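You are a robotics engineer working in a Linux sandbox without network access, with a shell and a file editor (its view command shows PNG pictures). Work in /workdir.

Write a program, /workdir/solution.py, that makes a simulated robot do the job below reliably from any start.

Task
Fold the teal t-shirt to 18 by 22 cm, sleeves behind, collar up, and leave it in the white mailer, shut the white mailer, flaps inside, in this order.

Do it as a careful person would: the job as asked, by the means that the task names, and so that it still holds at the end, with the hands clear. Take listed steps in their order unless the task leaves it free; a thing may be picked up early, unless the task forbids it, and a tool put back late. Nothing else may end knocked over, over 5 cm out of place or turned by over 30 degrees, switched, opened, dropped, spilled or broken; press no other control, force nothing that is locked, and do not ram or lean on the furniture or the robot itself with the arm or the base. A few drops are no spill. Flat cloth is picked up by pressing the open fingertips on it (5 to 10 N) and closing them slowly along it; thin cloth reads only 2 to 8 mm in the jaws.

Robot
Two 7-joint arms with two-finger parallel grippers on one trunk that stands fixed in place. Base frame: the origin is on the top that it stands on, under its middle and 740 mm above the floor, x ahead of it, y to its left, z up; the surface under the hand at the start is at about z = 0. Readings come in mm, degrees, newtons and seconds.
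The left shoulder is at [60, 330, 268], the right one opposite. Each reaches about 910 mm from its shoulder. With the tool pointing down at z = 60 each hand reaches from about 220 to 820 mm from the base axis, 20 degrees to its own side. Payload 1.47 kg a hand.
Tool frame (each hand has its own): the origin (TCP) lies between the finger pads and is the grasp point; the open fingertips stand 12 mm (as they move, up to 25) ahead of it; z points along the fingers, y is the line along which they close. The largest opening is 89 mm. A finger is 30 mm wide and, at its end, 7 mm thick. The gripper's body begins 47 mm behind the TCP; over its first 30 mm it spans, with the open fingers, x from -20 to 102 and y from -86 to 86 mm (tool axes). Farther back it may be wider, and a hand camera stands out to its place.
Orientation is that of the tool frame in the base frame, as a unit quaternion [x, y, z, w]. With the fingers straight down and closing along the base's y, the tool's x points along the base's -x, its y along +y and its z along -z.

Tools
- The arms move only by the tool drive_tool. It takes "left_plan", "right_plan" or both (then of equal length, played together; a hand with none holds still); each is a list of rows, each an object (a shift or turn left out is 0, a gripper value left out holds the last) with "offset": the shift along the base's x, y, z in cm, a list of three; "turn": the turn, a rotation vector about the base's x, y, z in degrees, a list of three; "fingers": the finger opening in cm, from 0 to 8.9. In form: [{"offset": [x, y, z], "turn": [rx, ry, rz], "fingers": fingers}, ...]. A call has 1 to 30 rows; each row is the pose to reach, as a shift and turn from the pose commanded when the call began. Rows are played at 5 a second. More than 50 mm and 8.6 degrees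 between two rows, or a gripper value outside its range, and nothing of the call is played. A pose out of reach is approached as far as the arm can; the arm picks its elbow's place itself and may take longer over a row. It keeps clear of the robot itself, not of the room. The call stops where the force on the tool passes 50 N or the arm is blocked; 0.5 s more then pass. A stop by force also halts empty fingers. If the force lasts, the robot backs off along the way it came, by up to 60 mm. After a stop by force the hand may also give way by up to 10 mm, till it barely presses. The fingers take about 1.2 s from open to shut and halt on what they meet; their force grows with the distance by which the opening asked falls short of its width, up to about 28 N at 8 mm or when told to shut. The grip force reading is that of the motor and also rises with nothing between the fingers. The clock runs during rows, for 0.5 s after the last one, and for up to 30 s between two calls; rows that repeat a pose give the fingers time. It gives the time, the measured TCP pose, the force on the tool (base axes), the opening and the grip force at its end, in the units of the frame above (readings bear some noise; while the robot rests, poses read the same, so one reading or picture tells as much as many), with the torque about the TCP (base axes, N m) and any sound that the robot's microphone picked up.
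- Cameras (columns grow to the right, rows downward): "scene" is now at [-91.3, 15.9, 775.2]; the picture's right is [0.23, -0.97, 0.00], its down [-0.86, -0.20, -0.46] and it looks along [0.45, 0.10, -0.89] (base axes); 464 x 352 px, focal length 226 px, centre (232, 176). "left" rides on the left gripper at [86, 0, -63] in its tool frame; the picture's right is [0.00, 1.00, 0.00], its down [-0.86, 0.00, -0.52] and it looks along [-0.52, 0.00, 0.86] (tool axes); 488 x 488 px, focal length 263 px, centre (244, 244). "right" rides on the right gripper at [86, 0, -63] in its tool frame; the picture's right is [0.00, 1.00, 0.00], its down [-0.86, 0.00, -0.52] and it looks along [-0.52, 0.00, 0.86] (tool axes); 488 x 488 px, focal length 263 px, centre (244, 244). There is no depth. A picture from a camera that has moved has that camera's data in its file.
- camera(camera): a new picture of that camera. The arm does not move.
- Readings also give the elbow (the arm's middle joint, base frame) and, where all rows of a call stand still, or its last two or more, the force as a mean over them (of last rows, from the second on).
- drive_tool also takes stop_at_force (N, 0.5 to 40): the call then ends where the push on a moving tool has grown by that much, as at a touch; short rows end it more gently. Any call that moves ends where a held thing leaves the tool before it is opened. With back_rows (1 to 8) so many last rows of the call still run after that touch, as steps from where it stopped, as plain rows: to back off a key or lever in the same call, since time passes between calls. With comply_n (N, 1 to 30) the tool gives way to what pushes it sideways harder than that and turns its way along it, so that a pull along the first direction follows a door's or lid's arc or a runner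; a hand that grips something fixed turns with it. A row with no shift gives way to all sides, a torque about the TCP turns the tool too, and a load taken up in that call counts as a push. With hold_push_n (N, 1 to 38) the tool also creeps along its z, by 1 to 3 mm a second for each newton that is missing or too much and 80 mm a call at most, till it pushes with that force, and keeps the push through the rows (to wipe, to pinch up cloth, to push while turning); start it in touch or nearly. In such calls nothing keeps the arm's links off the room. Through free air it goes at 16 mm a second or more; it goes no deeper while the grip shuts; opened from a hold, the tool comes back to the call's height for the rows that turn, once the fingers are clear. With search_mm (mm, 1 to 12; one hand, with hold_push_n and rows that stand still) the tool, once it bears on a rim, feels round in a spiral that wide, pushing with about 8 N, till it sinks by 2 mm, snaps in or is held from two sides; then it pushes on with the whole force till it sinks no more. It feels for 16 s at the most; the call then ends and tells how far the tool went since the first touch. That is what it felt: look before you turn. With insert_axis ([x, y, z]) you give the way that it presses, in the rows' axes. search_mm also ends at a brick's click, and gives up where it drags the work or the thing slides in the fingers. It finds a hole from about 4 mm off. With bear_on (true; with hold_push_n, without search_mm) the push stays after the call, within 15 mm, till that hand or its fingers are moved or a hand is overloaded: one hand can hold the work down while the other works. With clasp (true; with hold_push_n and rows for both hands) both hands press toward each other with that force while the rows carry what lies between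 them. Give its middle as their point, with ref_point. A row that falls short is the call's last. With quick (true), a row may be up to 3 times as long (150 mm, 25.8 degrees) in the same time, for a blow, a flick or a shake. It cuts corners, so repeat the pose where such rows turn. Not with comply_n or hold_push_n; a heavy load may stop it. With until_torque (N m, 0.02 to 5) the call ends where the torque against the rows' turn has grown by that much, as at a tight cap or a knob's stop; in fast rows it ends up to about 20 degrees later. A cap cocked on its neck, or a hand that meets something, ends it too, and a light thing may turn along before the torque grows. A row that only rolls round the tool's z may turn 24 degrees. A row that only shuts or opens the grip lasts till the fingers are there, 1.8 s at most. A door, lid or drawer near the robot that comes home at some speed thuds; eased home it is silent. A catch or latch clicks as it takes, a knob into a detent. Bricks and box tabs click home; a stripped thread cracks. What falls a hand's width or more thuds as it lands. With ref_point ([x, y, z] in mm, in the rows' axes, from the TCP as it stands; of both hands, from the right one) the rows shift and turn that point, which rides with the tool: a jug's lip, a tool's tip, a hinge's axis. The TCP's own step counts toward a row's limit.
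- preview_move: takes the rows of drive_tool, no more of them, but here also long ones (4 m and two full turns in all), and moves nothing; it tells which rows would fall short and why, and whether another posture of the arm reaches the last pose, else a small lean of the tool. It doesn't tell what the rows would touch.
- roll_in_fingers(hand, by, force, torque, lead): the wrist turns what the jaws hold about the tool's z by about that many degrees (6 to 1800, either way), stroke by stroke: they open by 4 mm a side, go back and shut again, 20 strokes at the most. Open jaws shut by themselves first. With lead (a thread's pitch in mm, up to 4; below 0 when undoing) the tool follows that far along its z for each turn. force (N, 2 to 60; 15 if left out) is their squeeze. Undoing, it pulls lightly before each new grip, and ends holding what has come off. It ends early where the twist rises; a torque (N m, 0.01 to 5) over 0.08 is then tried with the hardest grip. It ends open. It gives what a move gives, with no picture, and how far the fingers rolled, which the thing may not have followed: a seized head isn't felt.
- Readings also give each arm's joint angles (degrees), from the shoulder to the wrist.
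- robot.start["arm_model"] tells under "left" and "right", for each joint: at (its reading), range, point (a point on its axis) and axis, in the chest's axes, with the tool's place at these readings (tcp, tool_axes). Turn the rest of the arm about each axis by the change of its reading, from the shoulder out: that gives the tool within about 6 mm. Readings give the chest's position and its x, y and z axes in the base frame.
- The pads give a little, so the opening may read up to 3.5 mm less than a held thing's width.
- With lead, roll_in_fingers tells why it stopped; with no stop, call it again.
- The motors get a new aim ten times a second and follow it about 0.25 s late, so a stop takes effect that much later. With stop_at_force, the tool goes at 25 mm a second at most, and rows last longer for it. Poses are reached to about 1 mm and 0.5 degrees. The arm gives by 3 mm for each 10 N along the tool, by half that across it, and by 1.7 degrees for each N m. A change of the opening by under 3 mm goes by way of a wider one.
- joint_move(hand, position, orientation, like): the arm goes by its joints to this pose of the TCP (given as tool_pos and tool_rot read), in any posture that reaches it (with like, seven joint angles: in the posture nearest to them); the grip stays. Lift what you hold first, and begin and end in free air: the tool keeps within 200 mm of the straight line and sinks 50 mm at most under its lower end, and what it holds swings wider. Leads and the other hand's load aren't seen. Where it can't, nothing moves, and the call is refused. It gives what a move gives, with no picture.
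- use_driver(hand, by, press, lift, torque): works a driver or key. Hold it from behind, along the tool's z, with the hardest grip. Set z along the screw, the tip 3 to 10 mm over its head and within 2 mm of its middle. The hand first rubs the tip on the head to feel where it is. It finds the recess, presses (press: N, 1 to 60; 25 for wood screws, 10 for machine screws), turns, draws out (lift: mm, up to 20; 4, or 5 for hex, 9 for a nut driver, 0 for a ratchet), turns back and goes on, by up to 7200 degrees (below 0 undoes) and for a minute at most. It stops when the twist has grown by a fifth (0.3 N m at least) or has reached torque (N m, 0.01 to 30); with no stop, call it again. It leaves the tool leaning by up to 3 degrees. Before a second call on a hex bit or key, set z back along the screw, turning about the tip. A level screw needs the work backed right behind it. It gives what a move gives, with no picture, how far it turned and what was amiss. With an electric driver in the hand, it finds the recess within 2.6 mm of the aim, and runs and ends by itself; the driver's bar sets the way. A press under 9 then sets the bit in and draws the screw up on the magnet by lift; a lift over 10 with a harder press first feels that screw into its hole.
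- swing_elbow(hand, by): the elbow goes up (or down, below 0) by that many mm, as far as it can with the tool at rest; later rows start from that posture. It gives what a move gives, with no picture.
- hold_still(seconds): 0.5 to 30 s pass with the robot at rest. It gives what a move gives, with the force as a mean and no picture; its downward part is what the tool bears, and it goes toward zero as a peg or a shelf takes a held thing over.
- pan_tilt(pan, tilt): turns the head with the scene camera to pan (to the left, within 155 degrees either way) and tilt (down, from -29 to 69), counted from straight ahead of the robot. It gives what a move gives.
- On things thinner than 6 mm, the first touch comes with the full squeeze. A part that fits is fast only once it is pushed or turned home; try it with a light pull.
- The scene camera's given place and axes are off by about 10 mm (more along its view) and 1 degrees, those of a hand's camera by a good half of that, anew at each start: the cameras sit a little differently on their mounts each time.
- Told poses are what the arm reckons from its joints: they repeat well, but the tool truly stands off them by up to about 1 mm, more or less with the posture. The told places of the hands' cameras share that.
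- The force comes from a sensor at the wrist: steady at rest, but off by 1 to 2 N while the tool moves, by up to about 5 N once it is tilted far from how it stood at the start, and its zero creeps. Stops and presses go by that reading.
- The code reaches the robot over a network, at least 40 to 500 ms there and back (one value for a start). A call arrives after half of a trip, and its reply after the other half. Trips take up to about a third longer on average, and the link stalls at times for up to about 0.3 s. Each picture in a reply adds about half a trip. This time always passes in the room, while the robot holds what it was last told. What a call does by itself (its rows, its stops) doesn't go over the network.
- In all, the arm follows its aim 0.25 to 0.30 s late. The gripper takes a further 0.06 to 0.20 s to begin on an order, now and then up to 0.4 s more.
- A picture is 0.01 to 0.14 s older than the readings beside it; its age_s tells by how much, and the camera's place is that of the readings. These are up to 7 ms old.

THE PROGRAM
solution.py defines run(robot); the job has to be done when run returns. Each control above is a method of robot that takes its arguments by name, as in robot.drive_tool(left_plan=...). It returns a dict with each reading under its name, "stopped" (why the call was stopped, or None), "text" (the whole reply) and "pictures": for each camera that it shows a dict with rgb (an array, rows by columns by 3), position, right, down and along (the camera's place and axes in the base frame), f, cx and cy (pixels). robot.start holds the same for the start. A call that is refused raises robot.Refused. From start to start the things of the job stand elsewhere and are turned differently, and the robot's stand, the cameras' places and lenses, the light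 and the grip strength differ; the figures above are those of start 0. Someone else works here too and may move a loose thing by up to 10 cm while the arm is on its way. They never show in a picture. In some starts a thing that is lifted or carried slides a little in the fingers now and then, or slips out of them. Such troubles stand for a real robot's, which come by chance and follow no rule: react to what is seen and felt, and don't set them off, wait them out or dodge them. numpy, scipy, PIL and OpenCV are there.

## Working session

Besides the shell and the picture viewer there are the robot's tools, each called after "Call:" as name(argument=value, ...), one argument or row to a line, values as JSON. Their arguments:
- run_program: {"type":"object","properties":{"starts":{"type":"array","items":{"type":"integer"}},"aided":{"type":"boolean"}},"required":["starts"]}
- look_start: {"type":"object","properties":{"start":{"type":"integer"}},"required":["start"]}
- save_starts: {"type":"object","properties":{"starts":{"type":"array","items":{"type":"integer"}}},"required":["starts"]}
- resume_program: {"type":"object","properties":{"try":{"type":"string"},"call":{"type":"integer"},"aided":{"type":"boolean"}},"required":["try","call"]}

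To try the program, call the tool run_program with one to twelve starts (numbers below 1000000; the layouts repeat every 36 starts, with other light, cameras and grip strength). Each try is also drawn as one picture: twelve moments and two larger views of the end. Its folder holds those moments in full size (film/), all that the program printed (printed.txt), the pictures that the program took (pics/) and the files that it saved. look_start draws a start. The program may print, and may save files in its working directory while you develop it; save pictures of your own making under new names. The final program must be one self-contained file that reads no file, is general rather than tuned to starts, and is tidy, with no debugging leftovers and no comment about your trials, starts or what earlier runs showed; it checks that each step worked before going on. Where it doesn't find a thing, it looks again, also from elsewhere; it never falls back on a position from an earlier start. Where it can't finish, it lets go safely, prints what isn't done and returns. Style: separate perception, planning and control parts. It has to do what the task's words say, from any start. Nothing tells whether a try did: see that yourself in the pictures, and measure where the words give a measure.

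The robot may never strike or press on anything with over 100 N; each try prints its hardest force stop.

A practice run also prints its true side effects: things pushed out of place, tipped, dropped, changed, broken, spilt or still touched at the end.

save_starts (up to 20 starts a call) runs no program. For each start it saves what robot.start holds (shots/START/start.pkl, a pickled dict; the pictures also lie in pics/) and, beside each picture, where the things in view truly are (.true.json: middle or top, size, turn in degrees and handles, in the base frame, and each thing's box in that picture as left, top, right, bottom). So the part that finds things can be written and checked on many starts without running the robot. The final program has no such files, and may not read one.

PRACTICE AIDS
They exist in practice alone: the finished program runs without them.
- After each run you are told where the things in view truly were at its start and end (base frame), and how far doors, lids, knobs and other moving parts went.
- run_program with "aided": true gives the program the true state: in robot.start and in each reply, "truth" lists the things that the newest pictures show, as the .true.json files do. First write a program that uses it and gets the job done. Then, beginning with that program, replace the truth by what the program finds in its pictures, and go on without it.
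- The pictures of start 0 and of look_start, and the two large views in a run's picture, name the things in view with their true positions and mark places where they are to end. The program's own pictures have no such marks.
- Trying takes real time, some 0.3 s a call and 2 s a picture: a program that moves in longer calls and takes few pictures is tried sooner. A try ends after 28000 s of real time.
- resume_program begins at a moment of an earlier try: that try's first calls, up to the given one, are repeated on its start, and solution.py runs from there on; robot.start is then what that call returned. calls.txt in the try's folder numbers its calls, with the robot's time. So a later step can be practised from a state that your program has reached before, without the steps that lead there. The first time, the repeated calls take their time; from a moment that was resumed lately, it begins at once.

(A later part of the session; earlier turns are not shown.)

View /workdir/pics/m.png

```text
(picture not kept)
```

```bash
cd /workdir && cat src/3_planning.py
```

```text
# ======================================================================== planning: the arms
# A waypoint is (position, orientation, finger opening, least number of rows); None or leaving out keeps a value.

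HANDS = ('left', 'right')
OTHER = {'left': 'right', 'right': 'left'}
SIDE = {'left': 1, 'right': -1}
SHOULDER = {hand: np.array([60., 330. * SIDE[hand], 268.]) for hand in HANDS}
UPPER_ARM, FOREARM, WRIST_OFFSET, HAND_LENGTH = 297., 351., 76., 247.
CAMERA_MOUNT = np.array([86., 0., -63.])
FINGERTIP = np.array([0., 0., 24.])
WIDE, PINCH = 89, 44
SHUT = (None, None, 0)


def down(camera):
    """Fingers straight down, the hand's camera standing out toward the given heading."""
    return frame(-UP, np.r_[direction(camera), 0])


def camera_heading(rot):
    upright = Rot.align_vectors([-UP], [rot.apply(UP)])[0] * rot
    return heading(upright.apply(AHEAD))


def azimuth(hand, p):
    return heading(np.asarray(p)[:2] - SHOULDER[hand][:2])


def within_wrist(hand, p, camera):
    """The nearest camera heading that the wrist can roll to."""
    middle = azimuth(hand, p)
    return middle + np.clip(camera - middle, -160, 160)


def easiest(hand, p, camera, period=360):
    """Of the headings that repeat with the period, the one that takes least roll of the wrist."""
    middle = azimuth(hand, p)
    return middle + wrap((camera - middle) * 360 / period) * period / 360


def posture(hand, pos, rot):
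    """Wrist and elbow for a tool pose, with the arm in one upright plane."""
    z = rot.apply(UP)
    back = pos - HAND_LENGTH * z - SHOULDER[hand]
    out = unit(np.r_[back[:2], 0])
    wrist = back - WRIST_OFFSET * unit(np.cross(z, np.cross(UP, out)))
    d = norm(wrist)
    bend = np.arccos(np.clip((UPPER_ARM ** 2 + d * d - FOREARM ** 2) / (2 * UPPER_ARM * d), -1, 1))
    rise = np.arctan2(wrist[2], wrist @ out) + bend
    return SHOULDER[hand] + wrist, SHOULDER[hand] + UPPER_ARM * (np.cos(rise) * out + np.sin(rise) * UP)


def spheres(hand, pos, rot):
    """Centres and radii of spheres that cover the arm."""
    wrist, elbow = posture(hand, pos, rot)
    outer = SIDE[hand] * unit(np.cross(UP, wrist - SHOULDER[hand]))
    gripper = [[0, 0, 0], [10, -55, -70], [10, 55, -70], [75, 0, -70], [0, 0, -120], [0, 0, -180], [0, 0, -247]]
    centres = [*(pos + rot.apply(gripper)), wrist - 18 * outer, wrist + 40 * outer + 0.2 * (elbow - wrist),
               *(wrist + np.array([[0.45], [0.7], [1.0]]) * (elbow - wrist)), (elbow + SHOULDER[hand]) / 2]
    return np.array(centres), np.array([25, 35, 35, 35, 45, 45, 45, 45, 45, 70, 80, 75, 75])


def gap(a, b):
    return (norm(a[0][:, None] - b[0]) - a[1][:, None] - b[1]).min()


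def reaching(hand, pos, camera, axis=None):
    """The most upright tool orientation, leaning about the given axis, with which the arm reaches pos at ease."""
    pos = np.asarray(pos, float)
    axis = np.cross(pos - SHOULDER[hand], UP) if axis is None else axis
    options = []
    for lean in sorted(np.arange(-85, 86, 2.5), key=abs):
        rot = spin(axis, lean) * down(camera)
        wrist, elbow = posture(hand, pos, rot)
        d = norm(wrist - SHOULDER[hand])
        strain = max(d - 610, 0) + max(165 - d, 0) + max(-25 - elbow[0], 0)
        if strain == 0:
            return rot
        options.append((strain, rot))
    return min(options, key=lambda option: option[0])[1]


def eased(hand, pos, rot):
    """The orientation, leant inward as far as it takes to keep the elbow from swinging out behind the robot."""
    axis = np.cross(UP, pos - SHOULDER[hand])
    for lean in range(60):
        leant = spin(axis, lean) * rot
        if posture(hand, pos, leant)[1][0] > -40:
            return leant
    return rot


def at(hand, pos, camera=None, opening=None, rows=None, axis=None):
    """A waypoint with the fingers as nearly straight down as the arm allows; the camera faces outward if not given."""
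    camera = within_wrist(hand, pos, 90 * SIDE[hand] if camera is None else camera)
    return np.array(pos, float), reaching(hand, pos, camera, axis), opening, rows


def swing(hand, start, goal, n=4):
    """Waypoints from start to goal that keep the hand on an arc round its shoulder."""
    def polar(pos, rot):
        angle = azimuth(hand, pos)
        return np.array([norm((pos - SHOULDER[hand])[:2]), angle, pos[2], wrap(camera_heading(rot) - angle)])

    way = [start]
    for radius, angle, z, roll in np.linspace(polar(*start[:2]), polar(*goal[:2]), n + 1)[1:-1]:
        way.append(at(hand, [*(SHOULDER[hand][:2] + radius * direction(angle)), z], angle + roll, goal[2]))
    return way + [goal]


def interleave(ways):
    """(clearance, ways) with one hand delayed as far as it takes to keep the arms apart."""
    bodies = {hand: [spheres(hand, *pose[:2]) for pose in ways[hand]] for hand in HANDS}
    n = len(ways['left']) - 1
    options = []
    for delay in sorted(range(-n, n + 1), key=abs):
        steps = np.clip(np.arange(1, n + abs(delay) + 1)[:, None] - np.maximum([delay, -delay], 0), 0, n)
        room = min(gap(bodies['left'][i], bodies['right'][j]) for i, j in steps[:-1])
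        options.append((min(room, 90) - 3 * abs(delay), steps))
    room, steps = max(options, key=lambda option: option[0])
    return room, {hand: [ways[hand][i] for i in steps[:, k]] for k, hand in enumerate(HANDS)}


def plan_route(start, goals):
    """Waypoints for both hands through free air; where the direct way is tight, by way of an arm's own side."""
    def leg(a, b):
        return interleave({h: [a[h]] * 5 if a[h] is b[h] else swing(h, a[h], b[h]) for h in HANDS})

    ends = {**start, **goals}
    room, route = leg(start, ends)
    for hand in goals:
        if room < 40:
            via = {**ends, hand: at(hand, [390, 250 * SIDE[hand], 300], 30 * SIDE[hand])}
            first, second = leg(start, via), leg(via, ends)
            if min(first[0], second[0]) - 20 > room:
                room, route = min(first[0], second[0]) - 20, {h: first[1][h] + second[1][h] for h in HANDS}
    return route


def between(a, b, part):
    return a[0] + (b[0] - a[0]) * part, Rot.from_rotvec((b[1] * a[1].inv()).as_rotvec() * part) * a[1]


def rows_needed(a, b, step, turn):
    return int(np.ceil(max(norm(b[0] - a[0]) / step, np.degrees((b[1] * a[1].inv()).magnitude()) / turn, 1) - 1e-6))


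def plan_rows(start, routes, may_lean, step, turn):
    """(position, orientation, opening) for each row and hand, the hands passing their waypoints together."""
    now, rows = {hand: start[hand] for hand in routes}, {hand: [] for hand in routes}
    for i in range(max(map(len, routes.values()))):
        n, begin, goal, opening = 1, now, {}, {}
        for hand, route in routes.items():
            pos, rot, opening[hand], least = (*(route[i] if i < len(route) else ()), *[None] * 4)[:4]
            goal[hand] = now[hand][0] if pos is None else np.array(pos, float), now[hand][1] if rot is None else rot
            n = max(n, least or 1, rows_needed(now[hand], goal[hand], step, turn))
        for k in range(1, n + 1):
            aim = {hand: between(begin[hand], goal[hand], k / n) for hand in routes}
            aim = {hand: (pos, eased(hand, pos, rot) if may_lean else rot) for hand, (pos, rot) in aim.items()}
            m = max(rows_needed(now[hand], aim[hand], 1.01 * step, 1.02 * turn) for hand in routes)
            for hand in routes:
                rows[hand] += [(*between(now[hand], aim[hand], j / m), opening[hand]) for j in range(1, m + 1)]
            now = aim
    return rows


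def viewpoint(y):
    """The right hand's pose for a picture of the table from above."""
    rot = spin(ACROSS, -10) * down(0)
    return np.array([370., y, 480]) - rot.apply(CAMERA_MOUNT), rot, WIDE


def pinch_pose(hand, p, camera, deeper):
    """The pose in which the open fingertips press cloth on the table at p."""
    rot = reaching(hand, [*p, 25], camera, down(camera).apply(ACROSS))
    corner_dip = 15 * abs(rot.apply(AHEAD)[2])
    return np.array([*p, corner_dip + 0.5 - deeper]) - 23 * rot.apply(UP), rot


# ======================================================================== planning: the shirt

STRIP_WIDTH = FOLDED[0] - 16  # the strip widens again as it is folded in half
HALF_FOLD = FOLDED[1] + 6  # the fold rounds off as the stack is turned over
IN_FINGERS = 22  # cloth that a pinch gathers up
HALF_SPAN = 58  # two hands side by side


def far_tip(points, root, inset):
    """A pinch point at the tip that is farthest from the root, and the heading of that tip."""
    expect(len(points), 'no tip of the shirt is in reach')
    tip = points[np.argmax(norm(points - root))]
    out = unit(tip - points[norm(points - tip) < 45].mean(0))
    return tip - inset * out, heading(out)


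def in_left_reach(points, table_end):
    left, right = (norm(points - SHOULDER[hand][:2]) for hand in HANDS)
    return points[(left > 230) & (left < 700) & (right > 150) & (norm(points) > 130) & (points[:, 0] < table_end - 10)]


def hem_hold(cloth, ends, table_end):
    """Pinch points on the corners by the given ends of the hem and the length of cloth between them, or None."""
    if ends is None or not all(len(cloth.near(end, 60)) for end in ends):
        return None
    middle = np.mean(ends, 0)
    inward = turn2(unit(ends[1] - ends[0]), 90)
    root = middle + 110 * inward * np.sign((cloth.points.mean(0) - middle) @ inward)
    points = [far_tip(cloth.near(end, 90), root, 22)[0] for end in ends]
    apart = norm(points[0] - points[1])
    if 190 < apart < 330 and all(110 < p[0] < table_end - 6 for p in points):
        return points, min(apart + 20, norm(HEM[0] - HEM[1]) - 35)
    return None


def on_shoulder(lie, cloth, q):
    """A pinch point by the point q of a shoulder's edge, or None if the fold hides it or doubles it with cloth."""
    out = unit([np.sign(q[0]) * 0.5, -0.87])
    flat, p, way = lie.spread(q - 20 * out), lie.place(q), turn2(out, lie.angle)
    if abs(lie.depth(flat)) > 45 and PATTERN_FIELD(lie.on_pattern(lie.mirror(flat))[None])[0] < 15:
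        return None
    if lie.depth(flat) < 0:
        way = way - 2 * (way @ lie.normal) * lie.normal
    t = np.arange(-30., 31)
    inside = cloth.field(p + t[:, None] * way) < 0
    return p + (t[np.argmin(inside)] - 15) * way if inside[0] and not inside[-1] else None


def shoulder_hold(lie, cloth, table_end):
    """Pinch points on both shoulders and the length of cloth between them, or None."""
    points, on_pattern = [], []
    for side in (1, -1):
        for u in (120, 100, 140, 80, 165):
            q = np.array([side * u, np.interp(u, *HALF[2:5].T)])
            p = on_shoulder(lie, cloth, q)
            if p is not None and p[0] < table_end - 10:
                points.append(p)
                on_pattern.append(q - [side * 8, -13])
                break
    return (points, norm(on_pattern[0] - on_pattern[1])) if len(points) == 2 else None


def ready_to_fold(lie, cloth, table_end, slack):
    """Whether the shirt lies flat on its face, its hem toward the robot and within reach of both hands."""
    hem = lie.spread(HEM.mean(0))
    return (not cloth.shows_print and missing_area(lie, cloth, table_end) < slack and abs(wrap(lie.angle - 90)) < 15
            and 90 < hem[0] < table_end - 315 and abs(hem[1] + 20) < 70)


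def pair_at(centre, turn, span, cameras):
    """Waypoints for the two hands, the span apart on a line that is turned from across."""
    half = np.r_[direction(90 + turn), 0] * span / 2
    return {hand: at(hand, centre + SIDE[hand] * half, cameras[hand] + turn) for hand in HANDS}


def pair_routes(pairs):
    return {hand: [pair[hand] for pair in pairs] for hand in HANDS}


def lay_routes(span, z, cameras, length, nearest):
    """Swing the hanging shirt out and draw it back over the table, the held edge ending near the robot."""
    y = {'left': min(140, span / 2 - 15)}
    y['right'] = y['left'] - span
    end = np.interp(y['right'], [-300, -250, -175], [245, 215, nearest])
    way = (535, z), (535, 0.72 * length), (end + 190, 95), (end + 70, 48), (end, 38)
    return {hand: [at(hand, [x, y[hand], z], cameras[hand], axis=ACROSS if x < 400 else None) for x, z in way]
            for hand in HANDS}


def arc(hand, start, end, camera, height, end_height):
    """Waypoints that carry a pinch over a crease."""
    return [at(hand, [*(start + (end - start) * (1 - np.cos(t)) / 2), z + height * np.sin(t)], camera,
               axis=down(camera).apply(ACROSS))
            for t, z in np.linspace([0, 28], [np.pi, end_height], 13)[1:]]


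def plan_side_fold(lie, cloth, side, second, inset):
    """Pinch spots on a sleeve and the hem's corner, the arcs that fold that side in, and the way they go."""
    out = turn2(np.array([side, 0.]), lie.angle)
    camera = wrap(2 * (heading(out) + 90)) / 2
    sleeve = max((140, 125, 155, 170), key=lambda v: cloth.side_edge(lie, v, side) - 0.3 * abs(v - 140))
    near = 'left' if out[1] > 0 else 'right'
    spots, arcs = {}, {}
    for hand, v in (near, sleeve), (OTHER[near], cloth.end_edge(lie, side * 120) - 28):
        u = cloth.side_edge(lie, v, side) - inset
        crease, creep = STRIP_WIDTH / 2, 3 if second else 8
        if second:
            crease += np.clip(crease - cloth.side_edge(lie, v, -side), -15, 15)
        held = u - IN_FINGERS
        start, end = lie.spread([[side * u, v], [side * (2 * (crease + creep) - held), v]])
        spots[hand] = start, camera
        arcs[hand] = arc(hand, start, end, camera, 0.75 * max(held - crease - 12, 10), 38)
    return spots, arcs, -out


def plan_half_fold(lie, cloth, inset):
    """Pinch spots on the strip's hem, the arcs that bring it to the collar, and the way they go."""
    way = turn2(np.array([0, -1.]), lie.angle)
    spots, arcs = {}, {}
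    for hand in HANDS:
        u = SIDE[hand] * HALF_SPAN
        v = cloth.end_edge(lie, u) - inset
        v -= max(125 - lie.spread([u, v])[0], 0)
        held = v - IN_FINGERS
        start, end = lie.spread([[u, v], [u, 2 * HALF_FOLD - held + 23]])
        camera = within_wrist(hand, start, 90 * SIDE[hand] + heading(way))
        spots[hand] = start, camera
        arcs[hand] = arc(hand, start, end, camera, 0.8 * (held - HALF_FOLD), 46)
    return spots, arcs, way


def plan_turn_over(lie, cloth, inset):
    """Pinch spots on the fold, and the routes that hang the stack from it and lay it down on its other face."""
    middle = (cloth.side_edge(lie, HALF_FOLD - 50, 1) - cloth.side_edge(lie, HALF_FOLD - 50, -1)) / 2
    turn, cameras = lie.angle - 90, {hand: 90 * SIDE[hand] for hand in HANDS}
    spots = {}
    for hand in HANDS:
        u = middle + SIDE[hand] * HALF_SPAN
        spots[hand] = lie.spread([u, cloth.end_edge(lie, u) - inset]), cameras[hand] + turn
    x, y = (spots['left'][0] + spots['right'][0]) / 2
    y_end = np.clip(y, -60, 20)
    rise = [(x + 3, y, 90, turn), (x + 18, y, 180, turn), (x + 18, y, 240, turn), (x - 25, y_end, 280, 0)]
    lay = [(x, y_end, z, 0) for x, z in ((260, 280), (255, 215), (275, 180), (330, 130), (390, 75), (435, 42))]
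    return spots, pair_routes([pair_at(np.array(pose[:3]), pose[3], 2 * HALF_SPAN, cameras) for pose in rise + lay])


# ======================================================================== planning: the mailer

LOADING_PLACE = Mailer(355, 325, 0)
STACK_X = -6  # off the front wall, to leave room for the tuck flap
WORK_ANGLE = 14  # of the lid while its flaps are bent
TUCK_Y = -65


def parking_place(table_left):
    """Where the mailer leaves most room for folding and still stands on the table."""
    return Mailer(365, np.clip(table_left - 125, 415, 450), -5)


def over_mailer(mailer, side):
    """The left hand's pose for a picture into the mailer from one of its sides."""
    pos = mailer.point(70, 40 * side, 380)
    return at('left', [max(pos[0], 380), *pos[1:]], mailer.turn + 90 * side, WIDE)


def wall_grip(mailer, z):
    return mailer.point(Mailer.FRONT, 0, z), down(mailer.turn + 90)


def drag_route(grip, stack_heading, mailer):
    """Waypoints that draw the stack round by its fold until it points at the mailer's near wall."""
    lever = 125
    start, end = grip - lever * direction(stack_heading), mailer.point(STACK_X, -365, 0)[:2]
    route = []
    for part in np.linspace(0, 1, 9)[1:]:
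        angle = stack_heading + (mailer.turn + 90 - stack_heading) * part
        pivot = start + (end - start) * [np.sin(part * np.pi / 2), 1 - np.cos(part * np.pi / 2)]
        route.append(at('right', [*(pivot + lever * direction(angle)), 36], angle - 90))
    return route


def loading_route(mailer, length):
    """Waypoints that draw the stack over the near wall and lay it in the middle of the mailer."""
    end = length / 2 - 22
    route = []
    for Y, z, lean in ((-215, 60, 5), (-175, 100, 10), (-120, 105, 14), (-50, 85, 14),
                       (end - 60, 62, 14), (end - 20, 38, 14), (end, 22, 14)):
        tip = mailer.point(STACK_X, Y, z)
        rot = spin(mailer.Y, lean) * reaching('right', tip + 20 * UP, mailer.turn, mailer.X)
        route.append((tip - 22 * rot.apply(UP), rot))
    return route


def backstop(mailer):
    """Waypoints that set the left hand's fingertips behind the far wall, so that the mailer cannot slide away."""
    rot = spin(mailer.X, -60) * down(mailer.turn)
    pos = mailer.point(STACK_X, Mailer.SIDE + 9, 38) - rot.apply(FINGERTIP)
    return [at('left', mailer.point(90, 220, 300), mailer.turn, 0), (pos + 40 * mailer.Y + 90 * UP, rot),
            (pos + 25 * mailer.Y,), (pos, rot, None, 2)]


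def unpacking_point(cloth, mailer):
    """A pinch point well within the cloth and clear of the mailer's walls."""
    X, Y = mailer.local(cloth.points).T
    points = cloth.points[(abs(X - 10) < 35) & ((abs(Y) < 70) | (Y < -Mailer.SIDE - 80))]
    expect(len(points), 'the shirt is out of reach on the mailer')
    return points[np.argmin(cloth.field(points))]


def beside_lid(mailer, hand, angle, lean):
    """An orientation that points at the lid's edge from the hand's own side, with a finger for each face."""
    way = mailer.lid_axes(angle)[0]
    c, s = direction(lean)
    return frame(-SIDE[hand] * c * mailer.Y - s * way, -SIDE[hand] * way)


def lid_clamp(mailer, angle):
    """The right hand's pose on the near wing and the lid."""
    return mailer.on_lid(angle, 140, -Mailer.WING - 5), beside_lid(mailer, 'right', angle, 12)


def tuck_pinch(mailer, angle):
    """The left hand's pose with the tuck flap pinched flat on the lid."""
    return mailer.on_lid(angle, Mailer.LID - 21, TUCK_Y, 3.5), frame(-mailer.lid_axes(angle)[0], mailer.Y)


class Flap:
    """Poses with which the left hand bends a flap of the lid over and lays it flat on the lid's inner face."""

    def __init__(self, crease, out, inner, clamp_rot, flat_rot, inset, angle):
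        self.crease, self.out, self.inner, self.flat_rot, self.angle = crease, out, inner, flat_rot, angle
        self.clamp = crease + inset * out - clamp_rot.apply(FINGERTIP), clamp_rot
        self.flat = crease - 43 * out + 3.5 * inner - flat_rot.apply(FINGERTIP), flat_rot

    def turned(self, angle, back=0):
        turn = spin(np.cross(self.out, self.inner), angle)
        rot = turn * self.clamp[1]
        return self.crease + turn.apply(self.clamp[0] - self.crease) - back * rot.apply(UP), rot

    def bend(self):
        """Turn the clamped flap over, ease it back to where it stays by itself and let it go."""
        rest = 8 * np.ceil(self.angle / 16)
        angles = [*np.arange(8, self.angle, 8), *np.arange(self.angle, rest - 1, -8)]
        return [self.turned(angle) for angle in angles] + [(None, None, 24), (*self.turned(rest, 60), None, 2)]

    def flatten(self):
        """Slide over the half-bent flap with one finger, the other passing behind the lid."""
        return [(self.crease + out * self.out + (inner - 28.5) * self.inner - 23 * self.flat_rot.apply(UP),
                 self.flat_rot, 50) for out, inner in ((55, 32), (22, 32), (0, 36), (-20, 34), (-35, 27), (-43, 23))]


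def far_wing(mailer):
    rots = [beside_lid(mailer, 'left', WORK_ANGLE, lean) for lean in (25, 15)]
    return Flap(mailer.on_lid(WORK_ANGLE, 150, Mailer.WING), mailer.Y, mailer.lid_axes(WORK_ANGLE)[1], *rots, 18, 120)


def tuck_flap(mailer):
    rot = tuck_pinch(mailer, WORK_ANGLE)[1]
    return Flap(mailer.on_lid(WORK_ANGLE, Mailer.LID, TUCK_Y), *mailer.lid_axes(WORK_ANGLE), rot, rot, 14, 96)


def near_wing_push(mailer, lid_angle, wing_angle, radius=34, clear=0):
    """The pose in which the right hand's shut fingertips hold the near wing bent by an angle."""
    rot, inner = beside_lid(mailer, 'right', WORK_ANGLE, 12), mailer.lid_axes(lid_angle)[1]
    c, s = direction(wing_angle)
    along, face = -c * mailer.Y + s * inner, s * mailer.Y + c * inner
    tip = mailer.on_lid(lid_angle, 150, -Mailer.WING) + radius * along - (7 * abs(c) + 1.5 + clear) * face
    return tip - rot.apply(FINGERTIP), rot


def lid_press(mailer, angle, clear=0):
    """The pose in which the right hand's shut fingertips bear on the outside of the lid."""
    rot = frame(0.9 * mailer.Y - 0.42 * UP, UP)
    return mailer.on_lid(angle, 140, -112, -10 - clear) - rot.apply(FINGERTIP), rot
```

```bash
cd /workdir && cat src/1_geometry.py src/4_control.py
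```

```text
"""Fold the teal t-shirt, leave it in the white mailer and shut the mailer.

Lengths are in mm and angles in degrees, in the robot's base frame.
The parts of this file: geometry, perception, planning, control, the job.
"""
from contextlib import suppress

import cv2
import numpy as np
from scipy import ndimage as ndi
from scipy.optimize import least_squares
from scipy.spatial.transform import Rotation as Rot

FOLDED = np.array([180., 220.])


class Setback(Exception):
    """A step did not work out."""


class MissedGrip(Setback):
    """The fingers shut on nothing, so the step can simply be tried again."""


def expect(condition, trouble):
    if not condition:
        raise Setback(trouble)


# ======================================================================== geometry

AHEAD, ACROSS, UP = np.eye(3)


def norm(v):
    return np.linalg.norm(v, axis=-1)


def unit(v):
    v = np.asarray(v, float)
    return v / max(norm(v), 1e-9)


def heading(v):
    return np.degrees(np.arctan2(v[1], v[0]))


def direction(angle):
    return np.array([np.cos(np.radians(angle)), np.sin(np.radians(angle))])


def wrap(angle):
    return (angle + 180) % 360 - 180


def turn2(points, angle):
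    c, s = direction(angle)
    return np.stack([c * points[..., 0] - s * points[..., 1], s * points[..., 0] + c * points[..., 1]], -1)


def spin(axis, angle):
    return Rot.from_rotvec(unit(axis) * np.radians(angle))


def frame(z, x):
    z = unit(z)
    x = unit(x - z * (x @ z))
    return Rot.from_matrix(np.c_[x, np.cross(z, x), z])


def along_outline(polygon, n):
    closed = np.vstack([polygon, polygon[:1]])
    s = np.r_[0, np.cumsum(norm(np.diff(closed, axis=0)))]
    t = np.linspace(0, s[-1], n, endpoint=False)
    return np.c_[np.interp(t, s, closed[:, 0]), np.interp(t, s, closed[:, 1])]


# Half of the flat shirt's outline: u across from its middle line, v down from the collar's tips.
HALF = np.array([[0, 15], [30, 11], [50, 0], [133, 44], [245, 120], [194, 203], [157, 188], [157, 425]], float)
PATTERN = np.vstack([HALF, HALF[:0:-1] * [-1, 1]])
MIDDLE = np.array([0., 205.])
HEM = np.array([[157., 440.], [-157., 440.]])  # its corners, as it lies after being drawn over the table


class Lie:
    """The shirt's pattern laid on the table and folded along a line; it lies where normal . p > offset."""

    def __init__(self, x, y, angle, fold_angle=0, fold_offset=-1e4):
        self.centre, self.angle = np.stack([x, y], -1), angle
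        self.normal, self.offset = direction(fold_angle), fold_offset

    def depth(self, p):
        return p @ self.normal - self.offset

    def mirror(self, p):
        return p - 2 * self.depth(p)[..., None] * self.normal

    def spread(self, q):
        """Where a point of the pattern would lie without the fold."""
        return turn2(np.asarray(q, float) - MIDDLE, self.angle) + self.centre

    def place(self, q):
        p = self.spread(q)
        return p - 2 * np.minimum(self.depth(p), 0)[..., None] * self.normal

    def on_pattern(self, p):
        return turn2(p - self.centre, -self.angle) + MIDDLE


class Mailer:
    """The mailer's place: X runs from the hinge to the front wall, Y along the hinge, both from its middle."""
    FRONT, SIDE, RIM, HEIGHT = 114., 144.5, 10., 60.
    LID, WING = 224., 132.

    def __init__(self, x, y, turn):
        self.centre, self.turn = np.array([x, y], float), turn
        self.X, self.Y = np.r_[direction(turn), 0], np.r_[direction(turn + 90), 0]

    def point(self, X, Y, Z):
        X, Y, Z = (np.asarray(v, float)[..., None] for v in (X, Y, Z))
        return np.r_[self.centre, 0] + X * self.X + Y * self.Y + Z * UP

    def local(self, p):
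        return turn2(p - self.centre, -self.turn)

    def distance(self, other):
        """About how far its corners are from those of the other."""
        return np.hypot(norm(self.centre - other.centre), 3 * (self.turn - other.turn))

    def moved(self, before, after):
        """This place, shifted as a second measure of it has shifted."""
        turn = after.turn - before.turn
        return Mailer(*self.centre + after.centre - before.centre, self.turn + (turn if abs(turn) > 1.2 else 0))

    def lid_axes(self, angle):
        """The way along the lid and its inner normal, with the lid lowered from upright by the angle."""
        c, s = direction(angle)
        return s * self.X + c * UP, c * self.X - s * UP

    def lid_angle(self, p):
        """The angle by which the lid is lowered when it passes through p."""
        from_hinge = p - self.point(-self.FRONT, 0, self.HEIGHT)
        return heading([from_hinge @ UP, from_hinge @ self.X])

    def on_lid(self, angle, along, Y, inward=0.):
        way, inner = self.lid_axes(angle)
        return self.point(-self.FRONT, Y, self.HEIGHT) + along * way + inward * inner


# ======================================================================== control

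class Arms:
    """Plays waypoints on the robot and keeps track of the commanded poses."""

    def __init__(self, robot):
        self.robot, self.reading, self.pose = robot, robot.start, {}
        self.may_lean = True
        self.sync(HANDS)

    def measured(self, hand):
        return np.array(self.reading[hand + '_tool_pos'], float), Rot.from_quat(self.reading[hand + '_tool_rot'])

    def sync(self, hands):
        self.pose.update({hand: self.measured(hand) for hand in hands})

    def pos(self, hand):
        return self.pose[hand][0]

    def opening(self, hand):
        return self.reading[hand + '_opening']

    def holds(self, hand):
        return 1.2 < self.opening(hand) < 25

    def look(self, camera):
        return self.robot.camera(camera=camera)['pictures'][camera]

    def wait(self, seconds):
        self.reading = self.robot.hold_still(seconds=float(np.clip(seconds, 0.5, 30)))

    def move(self, step=45, quick=False, touch=None, **routes):
        """Play the hands' waypoints. With touch (N), tell whether a push ended the move; any other stop is a setback."""
        options = {'quick': True} if quick else {'stop_at_force': touch} if touch else {}
        rows = plan_rows(self.pose, routes, self.may_lean, *((90, 17) if quick else (step, 8.3)))
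        for first in range(0, max(map(len, rows.values())), 30):
            part = {hand: rows[hand][first:first + 30] for hand in rows}
            plans = {hand + '_plan': [self.row(hand, *row) for row in part[hand]] for hand in part}
            self.reading = self.robot.drive_tool(**plans, **options)
            if self.reading['stopped']:
                self.sync(part)
                expect(touch, self.reading['stopped'])
                return True
            self.pose.update({hand: part[hand][-1][:2] for hand in part})
            self.sync([hand for hand in part if rows_needed(self.pose[hand], self.measured(hand), 15, 6) > 1])
        return False

    def row(self, hand, pos, rot, opening):
        row = {'offset': ((pos - self.pos(hand)) / 10).tolist(),
               'turn': (rot * self.pose[hand][1].inv()).as_rotvec(degrees=True).tolist()}
        return row if opening is None else {**row, 'fingers': opening / 10}

    def route(self, **goals):
        return plan_route({hand: (*self.pose[hand], None) for hand in HANDS}, goals)

    def travel(self, quick=False, **goals):
        self.move(quick=quick, **self.route(**goals))

    def repose(self, hand, pos, rot):
        """Go by the joints to a pose, into the upright posture that the planning reckons with."""
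        swing_angle = -SIDE[hand] * azimuth(hand, pos)
        like = [swing_angle, -20, 0, 105, 0, 90, swing_angle + SIDE[hand] * camera_heading(rot)]
        self.reading = self.robot.joint_move(hand=hand, position=[float(v) for v in pos],
                                             orientation=rot.as_quat().tolist(), like=[float(v) for v in like])
        self.sync([hand])

    def settle(self):
        """Undo the twist that long moves leave in an upper arm."""
        for hand in HANDS:
            if abs(self.reading[hand + '_joint angles'][2]) > 25:
                with suppress(self.robot.Refused):
                    self.repose(hand, *self.pose[hand])

    def pinch(self, spots, deeper=0, **others):
        """Pinch up cloth at (point, camera heading) for each hand; other hands go to their goals on the way."""
        poses = {hand: pinch_pose(hand, *spot, deeper) for hand, spot in spots.items()}
        routes = self.route(**others, **{hand: (pos + 100 * UP, rot, PINCH) for hand, (pos, rot) in poses.items()})
        for hand, (pos, _) in poses.items():
            routes[hand] += [(pos + z * UP, None, PINCH, rows) for z, rows in ((25, 2), (5, 1), (0, 2))]
        self.move(**routes)
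        self.move(**{hand: [SHUT] for hand in spots})
        if not all(self.holds(hand) for hand in spots):
            self.let_go(hands=spots)
            raise MissedGrip('the fingers caught no cloth')

    def carry(self, step=45, **routes):
        """A move after which the hands have to hold what they held before."""
        holding = [hand for hand in routes if self.holds(hand)]
        self.move(step=step, **routes)
        expect(all(self.holds(hand) for hand in holding), 'it slipped out of the fingers')

    def stretch(self, room):
        """Draw the hands apart until the cloth between them is taut; gives a span at which it hangs just slack."""
        self.move(touch=2.0, **{hand: [(self.pos(hand) + SIDE[hand] * room * ACROSS,)] for hand in HANDS})
        expect(all(self.holds(hand) for hand in HANDS), 'the shirt slipped out of the fingers')
        return self.pos('left')[1] - self.pos('right')[1] - 16

    def let_go(self, sweep=(0, 0), hands=HANDS):
        """Open, brush the pinched edge out along the sweep and rise."""
        ends = {hand: self.pos(hand) + [*sweep, 0] for hand in hands}
        self.move(**{hand: [(None, None, PINCH), (end, None, None, 2), (end + 45 * (UP - self.pose[hand][1].apply(UP)),)]
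                     for hand, end in ends.items()})

    def put_down(self):
        """Lower to the table whatever the hands carry, and let go of it."""
        routes = {}
        for hand in HANDS:
            (x, y, z), rot = self.pose[hand]
            if self.opening(hand) < 25 and z > 135:
                camera = easiest(hand, (x, y), camera_heading(rot))
                routes[hand] = [at(hand, [np.clip(x, 280, 400), y, z], camera), at(hand, [300, y, 90], camera)]
        if routes:
            with suppress(Setback):
                self.move(**routes)
        low = [hand for hand in HANDS if self.pos(hand)[2] < 150 or self.opening(hand) < 25]
        if low:
            self.let_go(hands=low)

    def back_off(self, distance=110):
        """Open the hands and draw them back along their fingers."""
        self.move(step=30, **{hand: [(None, None, 70), (pos - distance * rot.apply(UP),)]
                              for hand, (pos, rot) in self.pose.items()})
```

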